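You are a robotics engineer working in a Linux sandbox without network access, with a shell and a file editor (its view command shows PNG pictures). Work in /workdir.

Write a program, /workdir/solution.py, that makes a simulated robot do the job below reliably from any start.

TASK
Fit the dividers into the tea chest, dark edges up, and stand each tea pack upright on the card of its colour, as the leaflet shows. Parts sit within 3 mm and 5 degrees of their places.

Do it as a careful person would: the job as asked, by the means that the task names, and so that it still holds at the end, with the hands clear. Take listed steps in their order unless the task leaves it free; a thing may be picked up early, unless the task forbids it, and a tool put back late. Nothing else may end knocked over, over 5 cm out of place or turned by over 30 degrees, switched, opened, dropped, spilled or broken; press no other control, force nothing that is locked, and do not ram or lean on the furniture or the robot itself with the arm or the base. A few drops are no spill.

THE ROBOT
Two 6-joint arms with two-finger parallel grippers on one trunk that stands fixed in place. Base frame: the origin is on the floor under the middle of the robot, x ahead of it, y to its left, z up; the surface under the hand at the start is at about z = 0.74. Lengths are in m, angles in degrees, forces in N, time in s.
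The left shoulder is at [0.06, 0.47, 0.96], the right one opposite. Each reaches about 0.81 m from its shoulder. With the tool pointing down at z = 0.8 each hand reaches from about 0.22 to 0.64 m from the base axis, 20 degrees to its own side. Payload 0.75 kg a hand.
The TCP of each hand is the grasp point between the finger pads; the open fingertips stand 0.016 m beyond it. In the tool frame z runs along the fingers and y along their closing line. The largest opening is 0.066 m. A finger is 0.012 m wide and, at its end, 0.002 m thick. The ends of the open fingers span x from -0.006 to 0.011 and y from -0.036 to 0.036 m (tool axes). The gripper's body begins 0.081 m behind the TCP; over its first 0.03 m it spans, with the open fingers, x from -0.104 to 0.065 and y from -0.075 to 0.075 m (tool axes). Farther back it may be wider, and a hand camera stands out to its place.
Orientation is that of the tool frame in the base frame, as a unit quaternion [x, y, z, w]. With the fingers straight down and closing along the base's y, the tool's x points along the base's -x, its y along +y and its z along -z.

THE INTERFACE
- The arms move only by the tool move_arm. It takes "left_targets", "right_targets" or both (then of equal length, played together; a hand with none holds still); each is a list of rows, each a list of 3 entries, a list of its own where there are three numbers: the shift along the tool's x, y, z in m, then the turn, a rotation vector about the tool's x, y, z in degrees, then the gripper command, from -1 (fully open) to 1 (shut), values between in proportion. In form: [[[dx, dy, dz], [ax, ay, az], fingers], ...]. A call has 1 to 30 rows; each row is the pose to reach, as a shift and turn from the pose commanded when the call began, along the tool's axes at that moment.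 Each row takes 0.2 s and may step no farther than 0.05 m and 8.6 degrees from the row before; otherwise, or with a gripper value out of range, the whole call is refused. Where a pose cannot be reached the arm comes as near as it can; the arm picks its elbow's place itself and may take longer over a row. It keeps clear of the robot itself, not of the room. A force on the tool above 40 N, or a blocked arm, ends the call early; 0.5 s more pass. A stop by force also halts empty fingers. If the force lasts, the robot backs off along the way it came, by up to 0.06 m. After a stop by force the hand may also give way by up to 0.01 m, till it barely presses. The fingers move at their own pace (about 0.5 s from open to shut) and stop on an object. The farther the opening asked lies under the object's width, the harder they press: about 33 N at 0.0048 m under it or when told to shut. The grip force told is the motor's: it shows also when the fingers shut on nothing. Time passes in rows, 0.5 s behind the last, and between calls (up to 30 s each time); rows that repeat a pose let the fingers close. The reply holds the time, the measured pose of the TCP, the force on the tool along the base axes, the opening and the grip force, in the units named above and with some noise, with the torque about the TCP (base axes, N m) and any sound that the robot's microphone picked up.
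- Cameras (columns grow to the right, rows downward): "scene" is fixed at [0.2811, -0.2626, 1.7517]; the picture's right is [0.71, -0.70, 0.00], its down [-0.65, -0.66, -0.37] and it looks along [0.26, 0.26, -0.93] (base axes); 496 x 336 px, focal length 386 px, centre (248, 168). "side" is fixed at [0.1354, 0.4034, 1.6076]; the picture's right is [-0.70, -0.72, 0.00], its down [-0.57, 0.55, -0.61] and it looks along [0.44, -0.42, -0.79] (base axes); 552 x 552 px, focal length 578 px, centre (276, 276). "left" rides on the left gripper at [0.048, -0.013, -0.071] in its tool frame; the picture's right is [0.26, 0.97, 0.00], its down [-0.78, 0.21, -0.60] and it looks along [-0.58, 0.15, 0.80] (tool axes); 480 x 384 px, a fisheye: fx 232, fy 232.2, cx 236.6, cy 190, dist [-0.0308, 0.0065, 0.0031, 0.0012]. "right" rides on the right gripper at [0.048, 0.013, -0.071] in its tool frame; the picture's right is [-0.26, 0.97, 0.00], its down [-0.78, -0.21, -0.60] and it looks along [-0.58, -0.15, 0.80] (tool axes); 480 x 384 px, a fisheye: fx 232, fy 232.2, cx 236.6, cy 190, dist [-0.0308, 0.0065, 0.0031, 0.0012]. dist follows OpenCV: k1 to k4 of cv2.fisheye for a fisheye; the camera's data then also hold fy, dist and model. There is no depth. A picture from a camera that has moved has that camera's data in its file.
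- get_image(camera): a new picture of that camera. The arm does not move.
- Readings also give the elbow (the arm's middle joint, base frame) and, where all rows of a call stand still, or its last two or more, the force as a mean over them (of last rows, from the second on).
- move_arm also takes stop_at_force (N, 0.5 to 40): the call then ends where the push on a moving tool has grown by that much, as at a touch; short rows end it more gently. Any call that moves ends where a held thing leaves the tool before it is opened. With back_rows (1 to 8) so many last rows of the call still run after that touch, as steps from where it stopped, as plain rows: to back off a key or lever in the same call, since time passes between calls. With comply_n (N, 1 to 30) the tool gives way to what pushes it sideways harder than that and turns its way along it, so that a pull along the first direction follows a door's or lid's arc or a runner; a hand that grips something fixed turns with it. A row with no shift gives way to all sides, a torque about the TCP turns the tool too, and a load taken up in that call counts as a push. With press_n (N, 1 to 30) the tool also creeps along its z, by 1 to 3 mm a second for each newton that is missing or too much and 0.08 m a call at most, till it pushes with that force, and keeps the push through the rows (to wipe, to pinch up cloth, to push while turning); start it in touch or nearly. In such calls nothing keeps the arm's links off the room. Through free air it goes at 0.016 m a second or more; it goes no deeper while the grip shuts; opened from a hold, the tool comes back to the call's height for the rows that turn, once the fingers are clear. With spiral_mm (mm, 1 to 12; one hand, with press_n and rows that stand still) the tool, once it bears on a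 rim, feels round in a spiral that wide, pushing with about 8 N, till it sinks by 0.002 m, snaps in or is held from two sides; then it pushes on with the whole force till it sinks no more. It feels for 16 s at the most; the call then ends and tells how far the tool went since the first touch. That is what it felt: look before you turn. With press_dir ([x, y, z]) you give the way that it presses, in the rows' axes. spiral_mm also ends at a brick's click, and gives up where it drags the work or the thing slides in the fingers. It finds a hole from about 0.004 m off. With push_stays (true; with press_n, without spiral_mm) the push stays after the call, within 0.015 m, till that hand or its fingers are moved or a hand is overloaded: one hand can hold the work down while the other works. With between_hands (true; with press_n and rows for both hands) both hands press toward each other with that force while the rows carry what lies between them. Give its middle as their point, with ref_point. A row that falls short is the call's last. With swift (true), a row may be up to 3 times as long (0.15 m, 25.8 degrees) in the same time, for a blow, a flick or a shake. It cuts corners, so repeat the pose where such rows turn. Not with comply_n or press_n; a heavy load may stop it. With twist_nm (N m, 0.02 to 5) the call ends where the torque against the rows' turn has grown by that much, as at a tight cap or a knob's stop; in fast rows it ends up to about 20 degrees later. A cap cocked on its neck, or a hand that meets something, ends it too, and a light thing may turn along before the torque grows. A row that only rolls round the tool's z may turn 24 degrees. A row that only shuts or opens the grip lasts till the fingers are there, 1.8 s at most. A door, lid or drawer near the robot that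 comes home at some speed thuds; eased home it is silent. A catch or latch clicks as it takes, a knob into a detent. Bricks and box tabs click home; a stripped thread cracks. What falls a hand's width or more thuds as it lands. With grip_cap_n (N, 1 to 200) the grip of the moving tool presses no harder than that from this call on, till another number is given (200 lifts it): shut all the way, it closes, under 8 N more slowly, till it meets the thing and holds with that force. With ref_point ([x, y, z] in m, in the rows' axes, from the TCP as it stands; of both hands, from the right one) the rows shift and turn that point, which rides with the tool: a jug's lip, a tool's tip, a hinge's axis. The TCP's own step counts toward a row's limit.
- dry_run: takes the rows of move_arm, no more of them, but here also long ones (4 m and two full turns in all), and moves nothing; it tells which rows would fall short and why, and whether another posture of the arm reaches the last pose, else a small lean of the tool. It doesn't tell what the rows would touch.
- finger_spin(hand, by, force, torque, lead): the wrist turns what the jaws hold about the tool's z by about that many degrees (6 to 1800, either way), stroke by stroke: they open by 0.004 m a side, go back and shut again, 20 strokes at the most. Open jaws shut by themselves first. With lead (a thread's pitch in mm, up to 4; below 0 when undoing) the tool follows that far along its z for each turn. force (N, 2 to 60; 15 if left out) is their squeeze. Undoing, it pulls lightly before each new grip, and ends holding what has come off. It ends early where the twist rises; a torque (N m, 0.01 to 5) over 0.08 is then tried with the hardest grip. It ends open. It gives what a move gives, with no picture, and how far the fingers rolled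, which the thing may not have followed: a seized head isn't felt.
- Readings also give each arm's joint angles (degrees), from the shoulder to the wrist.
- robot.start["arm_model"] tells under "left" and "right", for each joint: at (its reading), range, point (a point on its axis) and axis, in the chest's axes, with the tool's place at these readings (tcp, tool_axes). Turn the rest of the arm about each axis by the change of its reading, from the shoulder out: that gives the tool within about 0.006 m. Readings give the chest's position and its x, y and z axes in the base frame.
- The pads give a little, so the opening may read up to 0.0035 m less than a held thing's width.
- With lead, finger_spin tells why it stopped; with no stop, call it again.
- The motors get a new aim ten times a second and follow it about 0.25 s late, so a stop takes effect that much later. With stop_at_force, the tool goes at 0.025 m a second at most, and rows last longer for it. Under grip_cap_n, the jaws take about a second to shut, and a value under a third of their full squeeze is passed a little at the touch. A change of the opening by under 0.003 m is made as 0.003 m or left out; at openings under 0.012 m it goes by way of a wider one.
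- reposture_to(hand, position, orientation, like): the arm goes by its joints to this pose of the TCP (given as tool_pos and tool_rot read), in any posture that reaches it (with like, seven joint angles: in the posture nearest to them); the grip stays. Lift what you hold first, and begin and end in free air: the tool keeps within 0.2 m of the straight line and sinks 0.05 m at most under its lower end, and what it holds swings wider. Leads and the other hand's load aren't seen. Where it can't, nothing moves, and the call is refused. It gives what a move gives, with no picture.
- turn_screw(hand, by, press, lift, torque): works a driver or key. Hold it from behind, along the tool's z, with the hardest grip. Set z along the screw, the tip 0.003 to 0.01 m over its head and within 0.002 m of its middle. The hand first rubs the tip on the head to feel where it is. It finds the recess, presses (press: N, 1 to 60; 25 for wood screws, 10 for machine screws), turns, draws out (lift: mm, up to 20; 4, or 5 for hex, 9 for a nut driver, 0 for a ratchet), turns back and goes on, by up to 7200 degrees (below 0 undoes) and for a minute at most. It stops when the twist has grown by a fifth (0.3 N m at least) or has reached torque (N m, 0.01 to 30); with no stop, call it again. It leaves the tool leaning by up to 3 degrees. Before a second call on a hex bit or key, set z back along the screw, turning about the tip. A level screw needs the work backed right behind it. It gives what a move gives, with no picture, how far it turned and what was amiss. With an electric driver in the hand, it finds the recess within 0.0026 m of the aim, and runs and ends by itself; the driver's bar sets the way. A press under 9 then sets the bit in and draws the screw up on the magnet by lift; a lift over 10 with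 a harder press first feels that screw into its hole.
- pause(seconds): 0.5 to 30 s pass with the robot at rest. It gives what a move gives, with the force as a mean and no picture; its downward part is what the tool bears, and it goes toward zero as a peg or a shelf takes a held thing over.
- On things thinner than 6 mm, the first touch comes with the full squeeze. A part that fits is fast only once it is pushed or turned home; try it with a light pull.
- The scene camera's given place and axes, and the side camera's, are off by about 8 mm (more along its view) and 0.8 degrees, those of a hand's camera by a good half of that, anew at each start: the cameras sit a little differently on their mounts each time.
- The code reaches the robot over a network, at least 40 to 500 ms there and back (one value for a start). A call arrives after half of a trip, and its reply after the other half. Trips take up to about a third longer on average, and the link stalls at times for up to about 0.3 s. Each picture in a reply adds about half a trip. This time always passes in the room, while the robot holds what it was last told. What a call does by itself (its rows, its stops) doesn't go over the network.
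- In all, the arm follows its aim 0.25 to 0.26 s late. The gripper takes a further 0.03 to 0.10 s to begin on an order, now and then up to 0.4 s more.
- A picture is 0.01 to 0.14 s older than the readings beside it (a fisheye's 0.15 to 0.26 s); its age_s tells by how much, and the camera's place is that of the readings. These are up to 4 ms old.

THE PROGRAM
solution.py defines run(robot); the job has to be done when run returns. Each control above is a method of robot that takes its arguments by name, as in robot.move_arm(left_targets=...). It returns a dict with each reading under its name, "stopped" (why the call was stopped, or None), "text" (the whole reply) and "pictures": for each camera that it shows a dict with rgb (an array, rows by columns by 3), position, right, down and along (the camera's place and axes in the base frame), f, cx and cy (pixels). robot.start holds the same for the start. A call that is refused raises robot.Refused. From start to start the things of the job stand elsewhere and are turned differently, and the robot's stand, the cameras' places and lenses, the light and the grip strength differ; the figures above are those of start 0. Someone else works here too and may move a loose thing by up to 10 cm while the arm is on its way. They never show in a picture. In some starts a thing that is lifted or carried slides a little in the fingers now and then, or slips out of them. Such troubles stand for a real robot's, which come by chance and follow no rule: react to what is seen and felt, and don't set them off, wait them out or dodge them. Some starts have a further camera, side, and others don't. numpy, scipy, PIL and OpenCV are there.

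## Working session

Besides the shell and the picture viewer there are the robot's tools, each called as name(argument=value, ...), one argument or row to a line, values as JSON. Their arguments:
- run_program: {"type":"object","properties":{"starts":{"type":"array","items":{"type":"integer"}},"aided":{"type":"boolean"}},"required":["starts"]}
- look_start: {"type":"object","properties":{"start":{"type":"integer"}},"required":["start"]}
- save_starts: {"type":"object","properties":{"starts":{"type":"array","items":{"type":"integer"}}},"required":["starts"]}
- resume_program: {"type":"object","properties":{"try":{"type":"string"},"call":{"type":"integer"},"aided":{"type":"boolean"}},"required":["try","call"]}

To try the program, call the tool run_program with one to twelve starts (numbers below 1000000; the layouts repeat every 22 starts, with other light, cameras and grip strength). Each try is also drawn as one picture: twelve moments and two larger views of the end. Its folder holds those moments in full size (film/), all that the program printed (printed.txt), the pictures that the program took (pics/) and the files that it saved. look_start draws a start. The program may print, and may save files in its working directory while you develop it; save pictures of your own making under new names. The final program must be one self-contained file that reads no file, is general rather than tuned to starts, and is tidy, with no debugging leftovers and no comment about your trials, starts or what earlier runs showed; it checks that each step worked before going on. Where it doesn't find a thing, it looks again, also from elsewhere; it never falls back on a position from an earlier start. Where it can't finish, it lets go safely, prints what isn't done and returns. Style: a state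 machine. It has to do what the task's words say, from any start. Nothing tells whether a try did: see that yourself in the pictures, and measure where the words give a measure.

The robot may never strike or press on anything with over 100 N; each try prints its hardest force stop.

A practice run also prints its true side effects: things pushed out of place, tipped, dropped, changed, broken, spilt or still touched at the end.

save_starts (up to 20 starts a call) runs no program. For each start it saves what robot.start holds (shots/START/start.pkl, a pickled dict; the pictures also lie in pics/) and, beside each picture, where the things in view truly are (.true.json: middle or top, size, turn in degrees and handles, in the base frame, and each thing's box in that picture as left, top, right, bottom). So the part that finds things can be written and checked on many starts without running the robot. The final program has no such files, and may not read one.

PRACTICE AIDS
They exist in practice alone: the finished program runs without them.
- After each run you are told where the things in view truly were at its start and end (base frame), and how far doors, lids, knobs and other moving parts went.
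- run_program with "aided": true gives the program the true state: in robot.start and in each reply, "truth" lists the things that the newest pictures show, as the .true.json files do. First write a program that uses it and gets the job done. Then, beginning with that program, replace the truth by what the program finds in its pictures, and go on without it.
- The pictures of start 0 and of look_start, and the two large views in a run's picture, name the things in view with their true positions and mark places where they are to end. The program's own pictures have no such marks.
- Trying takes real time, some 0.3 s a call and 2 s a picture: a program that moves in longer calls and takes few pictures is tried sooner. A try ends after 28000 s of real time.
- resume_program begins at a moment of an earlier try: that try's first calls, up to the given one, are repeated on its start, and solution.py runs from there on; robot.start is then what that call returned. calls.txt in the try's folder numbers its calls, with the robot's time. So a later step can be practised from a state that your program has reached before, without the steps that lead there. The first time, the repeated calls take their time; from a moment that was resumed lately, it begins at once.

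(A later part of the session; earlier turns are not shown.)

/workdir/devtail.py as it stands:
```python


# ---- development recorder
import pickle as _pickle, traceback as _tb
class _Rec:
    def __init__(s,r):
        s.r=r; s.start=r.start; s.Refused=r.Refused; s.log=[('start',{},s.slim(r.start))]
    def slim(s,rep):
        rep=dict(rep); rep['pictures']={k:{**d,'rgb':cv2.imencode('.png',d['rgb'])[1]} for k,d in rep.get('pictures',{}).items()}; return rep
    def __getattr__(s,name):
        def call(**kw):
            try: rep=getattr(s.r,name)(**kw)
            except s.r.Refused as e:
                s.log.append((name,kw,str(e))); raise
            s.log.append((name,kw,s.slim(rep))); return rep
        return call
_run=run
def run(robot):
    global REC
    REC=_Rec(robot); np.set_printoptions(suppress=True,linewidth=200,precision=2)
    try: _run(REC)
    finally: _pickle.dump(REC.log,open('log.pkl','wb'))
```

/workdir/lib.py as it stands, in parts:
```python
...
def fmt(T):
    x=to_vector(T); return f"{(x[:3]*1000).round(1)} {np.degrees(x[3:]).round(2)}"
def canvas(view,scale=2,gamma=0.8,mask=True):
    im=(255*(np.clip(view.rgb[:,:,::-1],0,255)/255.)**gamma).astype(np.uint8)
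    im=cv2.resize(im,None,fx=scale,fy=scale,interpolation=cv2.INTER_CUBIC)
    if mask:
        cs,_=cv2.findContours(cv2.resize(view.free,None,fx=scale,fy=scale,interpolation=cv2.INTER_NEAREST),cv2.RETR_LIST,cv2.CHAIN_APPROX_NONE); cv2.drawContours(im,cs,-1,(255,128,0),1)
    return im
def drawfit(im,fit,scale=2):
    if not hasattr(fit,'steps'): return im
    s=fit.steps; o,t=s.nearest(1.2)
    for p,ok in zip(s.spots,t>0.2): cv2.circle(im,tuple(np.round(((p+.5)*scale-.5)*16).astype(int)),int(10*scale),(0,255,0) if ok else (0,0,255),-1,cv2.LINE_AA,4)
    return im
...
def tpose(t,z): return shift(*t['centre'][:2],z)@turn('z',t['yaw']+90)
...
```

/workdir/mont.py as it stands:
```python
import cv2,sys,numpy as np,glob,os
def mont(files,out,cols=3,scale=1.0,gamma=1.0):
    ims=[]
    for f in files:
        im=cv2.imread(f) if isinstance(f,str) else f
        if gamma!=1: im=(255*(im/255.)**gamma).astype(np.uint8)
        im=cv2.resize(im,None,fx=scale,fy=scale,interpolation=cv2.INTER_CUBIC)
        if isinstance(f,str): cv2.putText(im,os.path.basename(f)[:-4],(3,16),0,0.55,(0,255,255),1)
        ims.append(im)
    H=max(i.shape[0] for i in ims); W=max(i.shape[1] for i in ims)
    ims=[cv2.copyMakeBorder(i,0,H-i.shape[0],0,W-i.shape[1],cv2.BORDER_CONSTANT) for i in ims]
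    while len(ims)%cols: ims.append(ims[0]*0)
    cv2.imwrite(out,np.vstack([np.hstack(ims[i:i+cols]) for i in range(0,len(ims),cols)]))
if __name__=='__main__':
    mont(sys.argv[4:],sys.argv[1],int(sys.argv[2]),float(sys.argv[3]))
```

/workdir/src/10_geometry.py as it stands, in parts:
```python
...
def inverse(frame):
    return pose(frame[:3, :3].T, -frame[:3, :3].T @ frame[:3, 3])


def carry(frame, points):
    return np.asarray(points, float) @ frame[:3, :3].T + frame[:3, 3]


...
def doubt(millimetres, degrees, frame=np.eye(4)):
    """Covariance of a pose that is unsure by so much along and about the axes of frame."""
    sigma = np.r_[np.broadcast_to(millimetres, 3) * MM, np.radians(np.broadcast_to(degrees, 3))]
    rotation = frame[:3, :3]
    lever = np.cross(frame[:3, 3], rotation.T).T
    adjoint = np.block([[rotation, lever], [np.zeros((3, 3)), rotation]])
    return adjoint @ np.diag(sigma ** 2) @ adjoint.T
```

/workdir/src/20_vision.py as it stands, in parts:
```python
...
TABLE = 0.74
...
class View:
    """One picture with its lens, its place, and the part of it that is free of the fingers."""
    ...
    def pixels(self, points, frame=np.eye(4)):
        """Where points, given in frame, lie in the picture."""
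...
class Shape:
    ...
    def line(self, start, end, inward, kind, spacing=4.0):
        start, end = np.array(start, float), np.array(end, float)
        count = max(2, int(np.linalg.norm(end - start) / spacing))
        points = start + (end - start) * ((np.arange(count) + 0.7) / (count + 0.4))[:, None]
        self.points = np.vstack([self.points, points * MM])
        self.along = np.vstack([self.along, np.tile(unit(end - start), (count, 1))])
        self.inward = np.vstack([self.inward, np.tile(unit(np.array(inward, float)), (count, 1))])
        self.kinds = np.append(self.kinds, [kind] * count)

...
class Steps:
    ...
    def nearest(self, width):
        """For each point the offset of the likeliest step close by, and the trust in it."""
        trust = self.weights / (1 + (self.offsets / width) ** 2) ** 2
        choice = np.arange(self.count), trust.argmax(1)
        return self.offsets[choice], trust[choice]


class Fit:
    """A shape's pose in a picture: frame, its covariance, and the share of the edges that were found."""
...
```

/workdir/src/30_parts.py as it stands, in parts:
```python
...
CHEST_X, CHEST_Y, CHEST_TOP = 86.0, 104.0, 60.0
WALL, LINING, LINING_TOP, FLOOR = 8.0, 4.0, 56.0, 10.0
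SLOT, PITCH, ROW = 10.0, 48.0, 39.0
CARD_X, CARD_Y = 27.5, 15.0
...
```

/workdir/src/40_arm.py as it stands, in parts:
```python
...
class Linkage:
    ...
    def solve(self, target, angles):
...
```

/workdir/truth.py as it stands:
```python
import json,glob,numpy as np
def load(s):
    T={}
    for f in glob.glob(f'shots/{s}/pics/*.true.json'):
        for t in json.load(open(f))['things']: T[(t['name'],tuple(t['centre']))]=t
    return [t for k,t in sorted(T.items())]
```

```bash
cd /workdir && cat > bundle.py <<'E'
import lib
from lib import *
from scipy.spatial import cKDTree
def bundle(jobs,names,iters=4,focal=True,prior=1.0):
    """jobs: [view,outline,frame,cov,camkey]; names: globals of lib (mm)."""
    cams=sorted({j[4] for j in jobs}); n=len(names)+len(cams)
    for it in range(iters):
        H=np.eye(n)*prior; g=np.zeros(n); Q=[];RR=[]; fits=[]
        if not focal: H[len(names):,len(names):]*=1e9
        for j in jobs:
            v,outline,F,C,key=j; f=Fit(v,outline,F,C); fits.append(f)
            if f.count<60 or f.quality<0.5: continue
            s=f.steps; o,t=s.nearest(1.5); eye=carry(inverse(f.frame),v.place[:3,3]); S=outline(eye); d,idx=cKDTree(S.points).query(s.points); t=t*(d<1e-6)
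            px=v.pixels(s.points,f.frame); A=np.zeros((s.count,n))
            for k,nm in enumerate(names):
                v0=getattr(lib,nm)
                for e in(1e-4,-1e-4):
                    setattr(lib,nm,v0+e); P=outline(eye).points; setattr(lib,nm,v0)
                    if len(P)==len(S.points): A[:,k]=((v.pixels(P[idx],f.frame)-v.pixels(S.points[idx],f.frame))*s.normal).sum(1)/e; break
            A[:,len(names)+cams.index(key)]=((px-v.centre)*s.normal).sum(1)/100
            E=s.effect; I=np.linalg.inv(E.T@(E*t[:,None])+np.eye(6)*0.1); B=A.T@(E*t[:,None])
            H+=A.T@(A*t[:,None])-B@I@B.T; g+=A.T@(t*o)-B@I@(E.T@(t*o)); Q.append(f.quality); RR.append(np.median(abs(o[t>0.1])))
        x=np.linalg.solve(H,g)*1.3
        for k,nm in enumerate(names): setattr(lib,nm,getattr(lib,nm)+x[k])
        for v,key in {id(j[0]):(j[0],j[4]) for j in jobs}.values(): v.focal=v.focal*(1+x[len(names)+cams.index(key)]/100)
        if it in(0,iters-1): print(len(Q),'q %.3f r %.3f'%(np.mean(Q),np.mean(RR)),{nm:round(float(getattr(lib,nm)),2) for nm in names},np.array(list({j[4]:j[0].focal[0] for j in jobs}.values())))
    return fits
def mkview(d):
    v=View(d['pic'],d['tool']@d['mount'],d['bal']); v.free=d['free']; return v
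E
sed -i 's|count = max(2, int(np.linalg.norm(end - start) / spacing))|count = max(2, int(np.linalg.norm(end - start) / spacing + 0.123))|' src/20_vision.py
cat > t_dims.py <<'E'
from bundle import *
import truth
V=pickle.load(open('views.pkl','rb')); jobs=[]; meta=[]
for i,d in enumerate(V):
    if i%9<5: continue
    T={t['name']:t for t in truth.load(d['start'])}; W=tpose(T['tea chest'],TABLE)
    jobs.append([mkview(d),chest_shape,W,doubt(10,3,inverse(W)@d['tool']),(d['start'],d['side'])]); meta.append((d,W))
fits=bundle(jobs,'CHEST_X CHEST_Y CHEST_TOP WALL LINING LINING_TOP FLOOR SLOT ROW CARD_X CARD_Y'.split(),8)
for f,(d,W) in zip(fits,meta): print(d['start'],d['side'],f.count,'%.2f'%f.quality,fmt(inverse(W)@f.frame))
mont([drawfit(canvas(j[0]),f) for j,f in list(zip(jobs,fits))[1::4][:6]],'v/m.png',3,0.66)
E
time python3 t_dims.py
```

```text
32 q 0.791 r 0.455 {'CHEST_X': 85.78, 'CHEST_Y': 103.96, 'CHEST_TOP': 57.09, 'WALL': 7.84, 'LINING': 3.73, 'LINING_TOP': 54.62, 'FLOOR': 8.17, 'SLOT': 9.24, 'ROW': 39.0, 'CARD_X': 28.4, 'CARD_Y': 16.5} [232.44 232.01 231.97 232.27 232.71 232.56 232.28 231.99]
32 q 0.867 r 0.144 {'CHEST_X': 85.86, 'CHEST_Y': 103.93, 'CHEST_TOP': 56.27, 'WALL': 7.96, 'LINING': 3.73, 'LINING_TOP': 54.14, 'FLOOR': 7.76, 'SLOT': 9.27, 'ROW': 39.0, 'CARD_X': 28.24, 'CARD_Y': 16.23} [232.11 231.9  232.34 232.06 232.32 232.53 232.25 232.25]
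0 left 659 0.82 [ 4.4 -4.7  1.1] [-0.62 -0.92  0.51]
0 left 579 0.90 [ 2.7 -3.6  2.3] [-0.74 -1.08  0.21]
0 left 628 0.84 [ 1.  -5.7  0.7] [-0.31 -0.51  0.25]
0 left 583 0.81 [ 3.3 -4.8  1. ] [-0.58 -0.76  0.43]
0 right 719 0.90 [-6.6 -1.4 -1.5] [1.36 3.04 0.12]
0 right 610 0.87 [-3.9 -7.2 -3.2] [ 0.93  3.35 -0.47]
0 right 635 0.87 [-2.2 -0.3  0.4] [ 1.36  2.83 -0.21]
0 right 670 0.84 [-7.  -0.6 -2.1] [1.39 3.04 0.11]
11 left 704 0.87 [ 9.6  0.2 -1.4] [ 0.25 -1.5   2.19]
11 left 604 0.88 [ 6.2 -0.1  0.1] [-0.09 -1.67  1.83]
11 left 720 0.83 [ 5.2 -2.2 -2.1] [ 0.53 -1.07  1.91]
11 left 705 0.83 [ 9.5  0.9 -1.5] [ 0.47 -1.61  2.23]
11 right 660 0.93 [-4.4 -0.7  1.6] [-0.18  0.83  1.4 ]
11 right 599 0.93 [-2.5 -1.5  1.4] [-0.16  0.88  1.24]
11 right 680 0.81 [-1.7 -0.7  2.8] [0.04 0.33 1.24]
11 right 623 0.87 [-4.4  0.6  2.1] [0.03 0.7  1.38]
2 left 656 0.83 [ -3.2   6.1 -10.2] [ 0.05  2.38 -0.55]
2 left 590 0.87 [  1.4  11.  -11. ] [ 0.39  2.33 -0.05]
2 left 633 0.82 [-0.7  2.6 -7.5] [-0.08  2.6  -0.57]
2 left 633 0.82 [ -6.2   5.9 -11. ] [ 0.13  2.82 -0.61]
2 right 663 0.92 [ 0.9 11.1  6.5] [ 1.4  -2.09  1.67]
2 right 619 0.81 [-2.6 11.   6.3] [ 1.75 -1.77  2.11]
2 right 589 0.86 [-0.1  8.1  6.5] [ 1.19 -2.74  1.45]
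2 right 654 0.87 [ 1.1 11.7  6.2] [ 1.47 -1.98  1.62]
9 left 710 0.88 [-4.  -1.4  3.9] [-1.26  1.51  1.53]
9 left 609 0.94 [-3.5  0.7  2.8] [-1.17  1.6   1.79]
9 left 683 0.85 [-1.4  0.4  5.6] [-1.3   1.5   1.99]
9 left 671 0.89 [-4.1 -1.2  4. ] [-1.17  1.49  1.5 ]
9 right 695 0.93 [10.5  3.3 -3.9] [-1.52 -3.8   3.75]
9 right 600 0.95 [ 6.   4.3 -1.4] [-1.53 -3.42  4.3 ]
9 right 702 0.83 [ 3.2  7.6 -4.7] [-1.58 -4.17  4.34]
9 right 679 0.88 [ 9.3  5.9 -3.4] [-1.37 -3.69  3.7 ]
real	0m51.427s
user	1m38.535s
sys	0m2.921s
```

View /workdir/v/m.png

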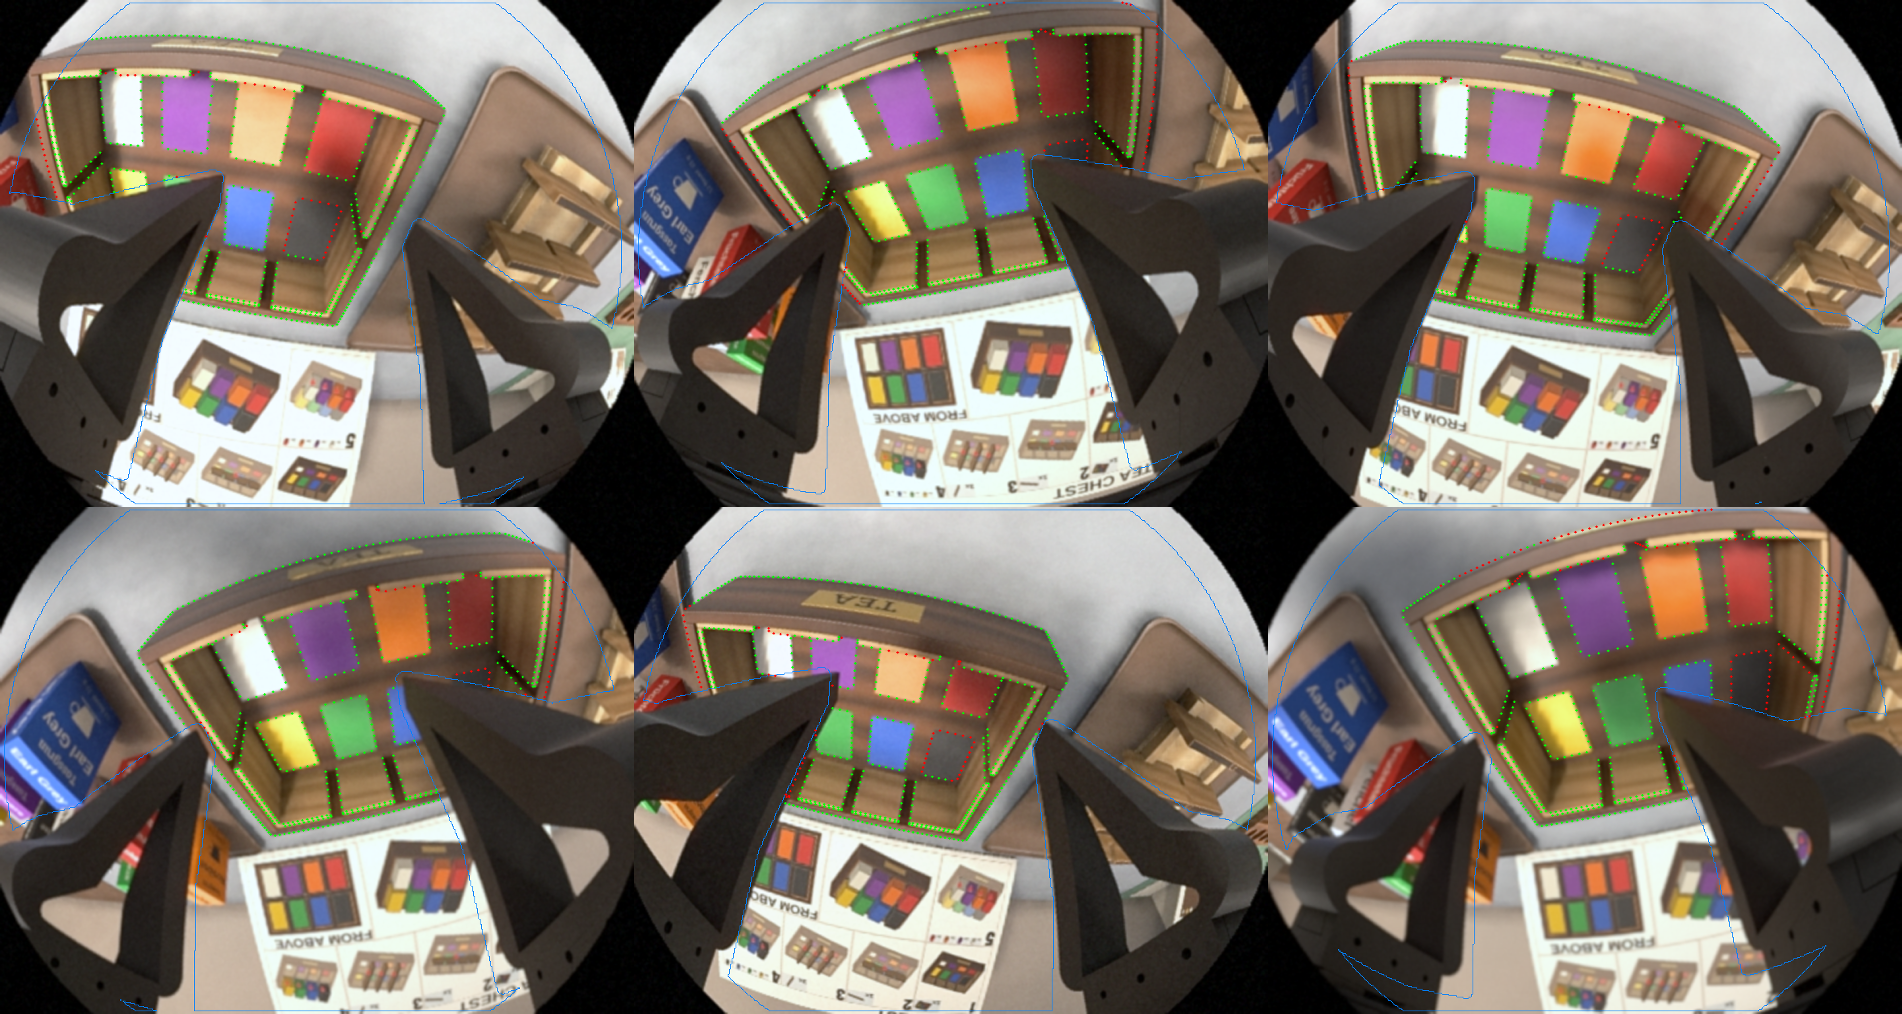

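```bash
cd /workdir && ls && cat build.sh && cat src/10_geometry.py src/20_vision.py
```

```text
an1.pkl
an1.py
an2.py
base_dev.py
build.sh
bundle.py
chestfit.pkl
devtail.py
ex.py
exp1.py
exp2.py
fing0.pkl
fing1.pkl
fitchest.py
fitfinger.py
fsets.py
kin.py
kinfit.pkl
lib.py
mont.py
pics
reach.py
replay.py
runs
shots
solution.py
src
start0
t_collect.py
t_dims.py
t_joint.py
t_kin.py
t_scene.py
truth.py
v
views.pkl
vis.py
#!/bin/bash
# build.sh final | build.sh dev [mainfile]
cd /workdir
if [ "$1" = final ]; then cat src/[1-9]*.py > solution.py; else cat src/[1-8]*.py ${2:-src/9*.py} devtail.py > solution.py; fi
python3 -c "import ast;ast.parse(open('solution.py').read())" && wc -l solution.py
import cv2
import numpy as np
from scipy.ndimage import gaussian_filter1d, grey_dilation
from scipy.spatial.transform import Rotation

MM = 0.001


# ---------------------------------------------------------------- geometry

def pose(rotation=np.eye(3), position=(0, 0, 0)):
    frame = np.eye(4)
    frame[:3, :3], frame[:3, 3] = rotation, position
    return frame


def shift(x=0.0, y=0.0, z=0.0):
    return pose(position=(x, y, z))


def turn(axis, degrees):
    return pose(Rotation.from_euler(axis, degrees, degrees=True).as_matrix())


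def inverse(frame):
    return pose(frame[:3, :3].T, -frame[:3, :3].T @ frame[:3, 3])


def carry(frame, points):
    return np.asarray(points, float) @ frame[:3, :3].T + frame[:3, 3]


def from_vector(vector):
    """A frame from a shift (m) and a rotation vector (rad)."""
    return pose(Rotation.from_rotvec(vector[3:]).as_matrix(), vector[:3])


def to_vector(frame):
    return np.r_[frame[:3, 3], Rotation.from_matrix(frame[:3, :3]).as_rotvec()]


def orthonormal(columns):
    left, _, right = np.linalg.svd(np.array(columns, float).T)
    return left @ right


def unit(vectors):
    return vectors / (np.linalg.norm(vectors, axis=-1, keepdims=True) + 1e-12)


def heading(frame):
    return np.degrees(np.arctan2(frame[1, 0], frame[0, 0]))


def wrapped(degrees, period=360.0):
    return (degrees + period / 2) % period - period / 2


def gap(first, second):
    """Distance (m) and angle (degrees) between two frames."""
    vector = to_vector(inverse(first) @ second)
    return np.linalg.norm(vector[:3]), np.degrees(np.linalg.norm(vector[3:]))


def blend(first, second, share):
    return first @ from_vector(share * to_vector(inverse(first) @ second))


def doubt(millimetres, degrees, frame=np.eye(4)):
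    """Covariance of a pose that is unsure by so much along and about the axes of frame."""
    sigma = np.r_[np.broadcast_to(millimetres, 3) * MM, np.radians(np.broadcast_to(degrees, 3))]
    rotation = frame[:3, :3]
    lever = np.cross(frame[:3, 3], rotation.T).T
    adjoint = np.block([[rotation, lever], [np.zeros((3, 3)), rotation]])
    return adjoint @ np.diag(sigma ** 2) @ adjoint.T


# ---------------------------------------------------------------- pictures

TABLE = 0.74
BENCH = (0.20, 0.80, -0.58, 0.58)
HUES = {"red": (0, 9), "orange": (24, 8), "yellow": (50, 11), "green": (125, 35),
        "blue": (218, 22), "purple": (283, 25)}


def ramp(value, low, high):
    return np.clip((value - low) / (high - low), 0.0, 1.0)


def likeness(rgb, colour):
    """How much white-balanced pixels look like the named colour, from 0 to 1."""
    hsv = cv2.cvtColor(np.ascontiguousarray(rgb, np.float32), cv2.COLOR_RGB2HSV)
    hue, saturation, value = hsv[..., 0], hsv[..., 1], hsv[..., 2]
    if colour == "white":
        return ramp(saturation, 0.28, 0.18) * ramp(value, 170, 225)
    if colour == "black":
        return ramp(saturation * value, 24, 12) * ramp(value, 125, 95)
    if colour == "table":
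        return ramp(saturation, 0.2, 0.12) * ramp(value, 60, 100)
    if colour == "wood":
        return ramp(abs(hue - 36), 11, 7) * ramp(saturation, 0.28, 0.37) * ramp(value, 30, 60)
    if colour == "brown":
        return ramp(abs(wrapped(hue - 20)), 28, 20) * ramp(saturation, 0.1, 0.2)
    if colour == "cool":
        return ramp(abs(hue - 200), 115, 100) * ramp(saturation, 0.25, 0.4) * ramp(value, 40, 70)
    middle, spread = HUES[colour]
    least = 0.4 if colour in ("red", "orange") else 0.22
    return (ramp(abs(wrapped(hue - middle)), 1.5 * spread, 0.8 * spread)
            * ramp(saturation, least, least + 0.12) * ramp(saturation * value, 15, 35))


class View:
    """One picture with its lens, its place, and the part of it that is free of the fingers."""

    def __init__(self, picture, place=None, balance=None):
        self.rgb = cv2.GaussianBlur(picture["rgb"].astype(np.float32), (0, 0), 0.6)
        self.focal = np.array([picture["f"], picture.get("fy", picture["f"])])
        self.centre = np.array([picture["cx"], picture["cy"]])
        self.distortion = picture.get("dist")
        self.place = self.told_place(picture) if place is None else place
        self.free = np.zeros(self.rgb.shape[:2], np.uint8)
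        self.free[2:-2, 2:-2] = 1
        if self.distortion is not None:
            rows, columns = np.indices(self.free.shape)
            self.free[np.hypot(columns - self.centre[0], rows - self.centre[1]) > 234] = 0
        self.balance = self.table_balance() if balance is None else balance
        self.rgb *= self.balance

    @staticmethod
    def told_place(picture):
        return pose(orthonormal([picture["right"], picture["down"], picture["along"]]), picture["position"])

    def pixels(self, points, frame=np.eye(4)):
        """Where points, given in frame, lie in the picture."""
        seen = carry(inverse(self.place) @ frame, points)
        if self.distortion is None:
            return seen[..., :2] / seen[..., 2:] * self.focal + self.centre
        radius = np.hypot(seen[..., :1], seen[..., 1:2]) + 1e-12
        angle = np.minimum(np.arctan2(radius, seen[..., 2:]), 1.7)
        stretch = np.polyval([*self.distortion[::-1], 1.0], angle ** 2)
        return seen[..., :2] * (angle * stretch / radius) * self.focal + self.centre

    @staticmethod
    def sample(image, pixels):
        return cv2.remap(image, pixels.astype(np.float32), None, cv2.INTER_LINEAR)

    def table_balance(self):
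        """Gains that turn the grey table neutral."""
        pixels = self.pixels(grid((0.21, 0.6, -0.5, 0.5), TABLE, 5 * MM))
        colours = self.sample(self.rgb, pixels)[self.sample(self.free, pixels) > 0]
        colours = colours[(colours.min(1) > 90) & (colours.max(1) < 250)]
        if len(colours) < 20:
            return np.ones(3, np.float32)
        tint = np.ptp(colours, axis=1) / colours.max(1)
        colours = colours[tint < np.percentile(tint, 20) + 0.1]
        return np.median(colours.mean(1, keepdims=True) / colours, axis=0)

    def cover(self, corners, frame, margin=3):
        """Rule out the pixels of a convex body."""
        corners = np.asarray(corners, float)
        share = np.linspace(0, 1, 9)[:, None, None, None]
        points = (corners[:, None] * share + corners[None] * (1 - share)).reshape(-1, 3)
        outline = cv2.convexHull(np.round(self.pixels(points, frame)).astype(np.int32))
        cv2.fillConvexPoly(self.free, outline, 0)
        cv2.polylines(self.free, [outline], True, 0, 2 * margin)


def grid(area, height, step):
    x, y = np.meshgrid(np.arange(area[0] + step / 2, area[1], step),
                       np.arange(area[2] + step / 2, area[3], step), indexing="ij")
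    return np.stack([x, y, np.full_like(x, height)], axis=-1)


def search(view, layers, level, area, headings):
    """Slide a pattern of coloured layers (colour, weight, points) over an area.

    Returns the best pose and its score; a perfect match scores the sum of the positive weights.
    """
    step = 3 * MM
    half = int(max(np.linalg.norm(points[:, :2], axis=1).max() for *_, points in layers) / step) + 2
    wide = np.add(area, np.array([-1, 1, -1, 1]) * half * step)
    maps = []
    for colour, weight, points in layers:
        cells = grid(wide, level + points[0, 2], step)
        pixels = view.pixels(cells)
        seen = view.sample(likeness(view.rgb, colour), pixels)
        seen = cv2.morphologyEx(seen, cv2.MORPH_CLOSE, np.ones((3, 3)))
        maps.append(weight * np.where(view.sample(view.free, pixels) > 0, seen, 0.4).astype(np.float32))
    best = None, -np.inf
    for angle in headings:
        total = 0.0
        for (*_, points), values in zip(layers, maps):
            kernel = np.zeros((2 * half + 1, 2 * half + 1), np.float32)
            spots = np.round(carry(turn("z", angle), points)[:, :2] / step).astype(int) + half
            np.add.at(kernel, tuple(spots.T), 1.0 / len(spots))
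            total = total + cv2.filter2D(values, -1, kernel)[half:-half, half:-half]
        row, column = np.unravel_index(total.argmax(), total.shape)
        if total[row, column] > best[1]:
            best = shift(*cells[row + half, column + half, :2], level) @ turn("z", angle), total[row, column]
    return best


# ---------------------------------------------------------------- fitting outlines

class Shape:
    """Edges to look for, and the boxes that can hide them. Measures are given in mm."""

    def __init__(self):
        self.points, self.along, self.inward = np.zeros((3, 0, 3))
        self.kinds = np.zeros(0, object)
        self.boxes = []

    def line(self, start, end, inward, kind, spacing=4.0):
        start, end = np.array(start, float), np.array(end, float)
        count = max(2, int(np.linalg.norm(end - start) / spacing + 0.123))
        points = start + (end - start) * ((np.arange(count) + 0.7) / (count + 0.4))[:, None]
        self.points = np.vstack([self.points, points * MM])
        self.along = np.vstack([self.along, np.tile(unit(end - start), (count, 1))])
        self.inward = np.vstack([self.inward, np.tile(unit(np.array(inward, float)), (count, 1))])
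        self.kinds = np.append(self.kinds, [kind] * count)

    def rectangle(self, x0, x1, y0, y1, z, kind, sides="xXyY", spacing=4.0):
        lines = {"x": ((x0, y0, z), (x0, y1, z), (x1 - x0, 0, 0)), "X": ((x1, y0, z), (x1, y1, z), (x0 - x1, 0, 0)),
                 "y": ((x0, y0, z), (x1, y0, z), (0, y1 - y0, 0)), "Y": ((x0, y1, z), (x1, y1, z), (0, y0 - y1, 0))}
        for side in sides:
            self.line(*lines[side], kind, spacing)

    def box(self, corner, opposite, eye=None, outline=None, crease=None, spacing=4.0):
        """A solid box; with eye, also its outline and its inner creases as seen from there."""
        low, high = np.minimum(corner, opposite) * 1.0, np.maximum(corner, opposite) * 1.0
        self.boxes.append((np.eye(4), low * MM, high * MM))
        if eye is None:
            return
        for axis in range(3):
            across = [(axis + 1) % 3, (axis + 2) % 3]
            for signs in np.array([(-1, -1), (-1, 1), (1, -1), (1, 1)]):
                start, end, inward = low.copy(), high.copy(), np.zeros(3)
                start[across] = end[across] = np.where(signs > 0, high[across], low[across])
                inward[across] = -signs
                facing = unit(eye / MM - (start + end) / 2)[across] * signs
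                if facing.min() < 0 < facing.max() and outline:
                    self.line(start, end, inward, outline, spacing)
                elif facing.min() > 0.06 and crease:
                    self.line(start, end, inward, crease, spacing)

    def add(self, other, frame, edges=True):
        self.boxes += [(frame @ inner, low, high) for inner, low, high in other.boxes]
        if edges:
            self.points = np.vstack([self.points, carry(frame, other.points)])
            self.along = np.vstack([self.along, other.along @ frame[:3, :3].T])
            self.inward = np.vstack([self.inward, other.inward @ frame[:3, :3].T])
            self.kinds = np.append(self.kinds, other.kinds)
        return self

    def visible(self, eye):
        shown = np.ones(len(self.points), bool)
        for frame, low, high in self.boxes:
            origin = carry(inverse(frame), eye)
            rays = carry(inverse(frame), self.points) - origin + 1e-12
            first, second = (low + 0.1 * MM - origin) / rays, (high - 0.1 * MM - origin) / rays
            enter, leave = np.minimum(first, second).max(1), np.maximum(first, second).min(1)
            shown &= ~((enter < leave) & (enter < 1) & (leave > 0))
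        return shown


def plausible(kind, inner, outer):
    """How well the colours on the two sides of a step suit this kind of edge, from 0 to 1."""
    lighter = np.log((inner.max(-1) + 15) / (outer.max(-1) + 15))
    if kind == "light":
        return ramp(lighter, 0.0, 0.12)
    if kind == "dark":
        return ramp(-lighter, 0.0, 0.12)
    if kind == "finger":
        return ramp(-lighter, 0.1, 0.4) * likeness(inner, "black")
    if kind == "strip":
        return ramp((outer - inner) @ np.array([0.5, 0.5, -0.8]), 2, 10) * (1 - 0.7 * likeness(inner, "wood"))
    if kind == "wood":
        return likeness(inner, "wood")
    colour, *crease = kind.split()
    if colour == "white":
        inside, outside = (ramp(np.ptp(rgb, axis=-1) / (rgb.max(-1) + 1), 0.42, 0.3) * ramp(rgb.max(-1), 55, 85)
                           for rgb in (inner, outer))
        return inside * (outside if crease else 0.6 + 0.4 * ramp(lighter, 0.0, 0.12))
    inside, outside = likeness(inner, colour), likeness(outer, colour)
    return inside * (outside if crease else 1 - 0.5 * outside)


class Steps:
    """The colour steps that lie across a shape's edges in a picture, near where a pose puts them."""

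    PITCH = 0.5

    def __init__(self, view, shape, frame, root, least_reach):
        shown = shape.visible(carry(inverse(frame), view.place[:3, 3]))
        shown &= view.sample(view.free, view.pixels(shape.points, frame)[None])[0] > 0
        self.count = int(shown.sum())
        if self.count < 8:
            return
        self.points, self.kinds = shape.points[shown], shape.kinds[shown]
        self.spots = view.pixels(self.points, frame)
        slope = np.stack([view.pixels(self.points + 1e-5 * axis, frame) - self.spots for axis in np.eye(3)], 1) / 1e-5
        tangent = unit(np.einsum("ni,nij->nj", shape.along[shown], slope))
        normal = tangent[:, ::-1] * (-1, 1)
        self.normal = normal * np.sign(np.einsum("ni,nij,nj->n", shape.inward[shown], slope, normal))[:, None]
        push = np.einsum("nij,nj->ni", slope, self.normal)
        self.effect = np.hstack([push, np.cross(self.points, push)]) @ root
        self.spread = np.linalg.norm(self.effect, axis=1)
        self.reach = int(np.clip(3 * np.percentile(self.spread, 90), 5, 60)) if least_reach is None else least_reach
        offsets = np.arange(-self.reach - 2, self.reach + 2.1, self.PITCH)
        track = self.spots[:, None] + offsets[:, None] * self.normal[:, None]
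        colours = sum(view.sample(view.rgb, track + side * tangent[:, None]) for side in (-1, 0, 1)) / 3
        free = view.sample(view.free, track) > 0
        change = np.linalg.norm(colours[:, 4:] - colours[:, :-4] + colours[:, 3:-1] - colours[:, 1:-3], axis=-1)
        before, here, after = change[:, 1:-3], change[:, 2:-2], change[:, 3:-1]
        self.offsets = offsets[4:-4] + self.PITCH * np.clip(
            0.5 * (before - after) / np.minimum(before - 2 * here + after, -1e-6), -0.5, 0.5)
        self.weights = ramp(here, 6, 40) ** 0.5 * ((here > before) & (here >= after) & free[:, 8:] & free[:, :-8])
        for kind in set(self.kinds):
            rows = self.kinds == kind
            self.weights[rows] *= plausible(kind, colours[rows, 7:-1], colours[rows, 1:-7])

    def best_guess(self):
        """The change of pose, in units of its doubt, that explains the most steps."""
        random = np.random.default_rng(0)
        leaders, scale = np.zeros((1, 6)), 1.2
        for draws in (4000, 2000, 1500, 1000, 1000):
            width = max(0.8, 0.25 * scale * np.median(self.spread)) / self.PITCH
            span = np.arange(-int(2 * width), int(2 * width) + 1)
            table = grey_dilation(self.weights, structure=-(span[None] / (2 * width)) ** 2, mode="constant")
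            table[:, [0, -1]] = 0
            guesses = leaders[random.integers(len(leaders), size=draws)] + scale * random.normal(size=(draws, 6))
            guesses = np.vstack([leaders, guesses])
            cells = np.round((guesses @ self.effect.T + self.reach) / self.PITCH).astype(int)
            score = table[np.arange(self.count), np.clip(cells, 0, table.shape[1] - 1)].mean(1)
            leaders = guesses[np.argsort(0.003 * (guesses ** 2).sum(1) - score)[:30]]
            scale *= 0.45
        return leaders[0]

    def nearest(self, width):
        """For each point the offset of the likeliest step close by, and the trust in it."""
        trust = self.weights / (1 + (self.offsets / width) ** 2) ** 2
        choice = np.arange(self.count), trust.argmax(1)
        return self.offsets[choice], trust[choice]


class Fit:
    """A shape's pose in a picture: frame, its covariance, and the share of the edges that were found."""

    def __init__(self, view, outline, frame, covariance):
        self.frame, self.covariance, self.quality, self.count = frame, covariance, 0.0, 0
        root = np.linalg.cholesky(covariance + 1e-12 * np.eye(6))
        change = np.zeros(6)
        for share, width in ((1, None), (0.3, None), (1, 3.0), (1, 2.0), (1, 1.5), (1, 1.2), (1, 1.2)):
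            if width is None or width > 2:
                shape = outline(carry(inverse(self.frame), view.place[:3, 3]))
            steps = Steps(view, shape, self.frame, share * root, width and 4)
            if steps.count < 8:
                return
            if width is None:
                change = change + share * steps.best_guess()
            else:
                offsets, trust = steps.nearest(width)
                information = steps.effect.T @ (steps.effect * trust[:, None]) + np.eye(6)
                change = change + np.linalg.solve(information, steps.effect.T @ (offsets * trust) - change)
            self.frame = frame @ from_vector(root @ change)
        self.covariance = root @ np.linalg.inv(information) @ root.T
        self.quality, self.count = float((trust > 0.2).mean()), steps.count
        self.steps = steps
```

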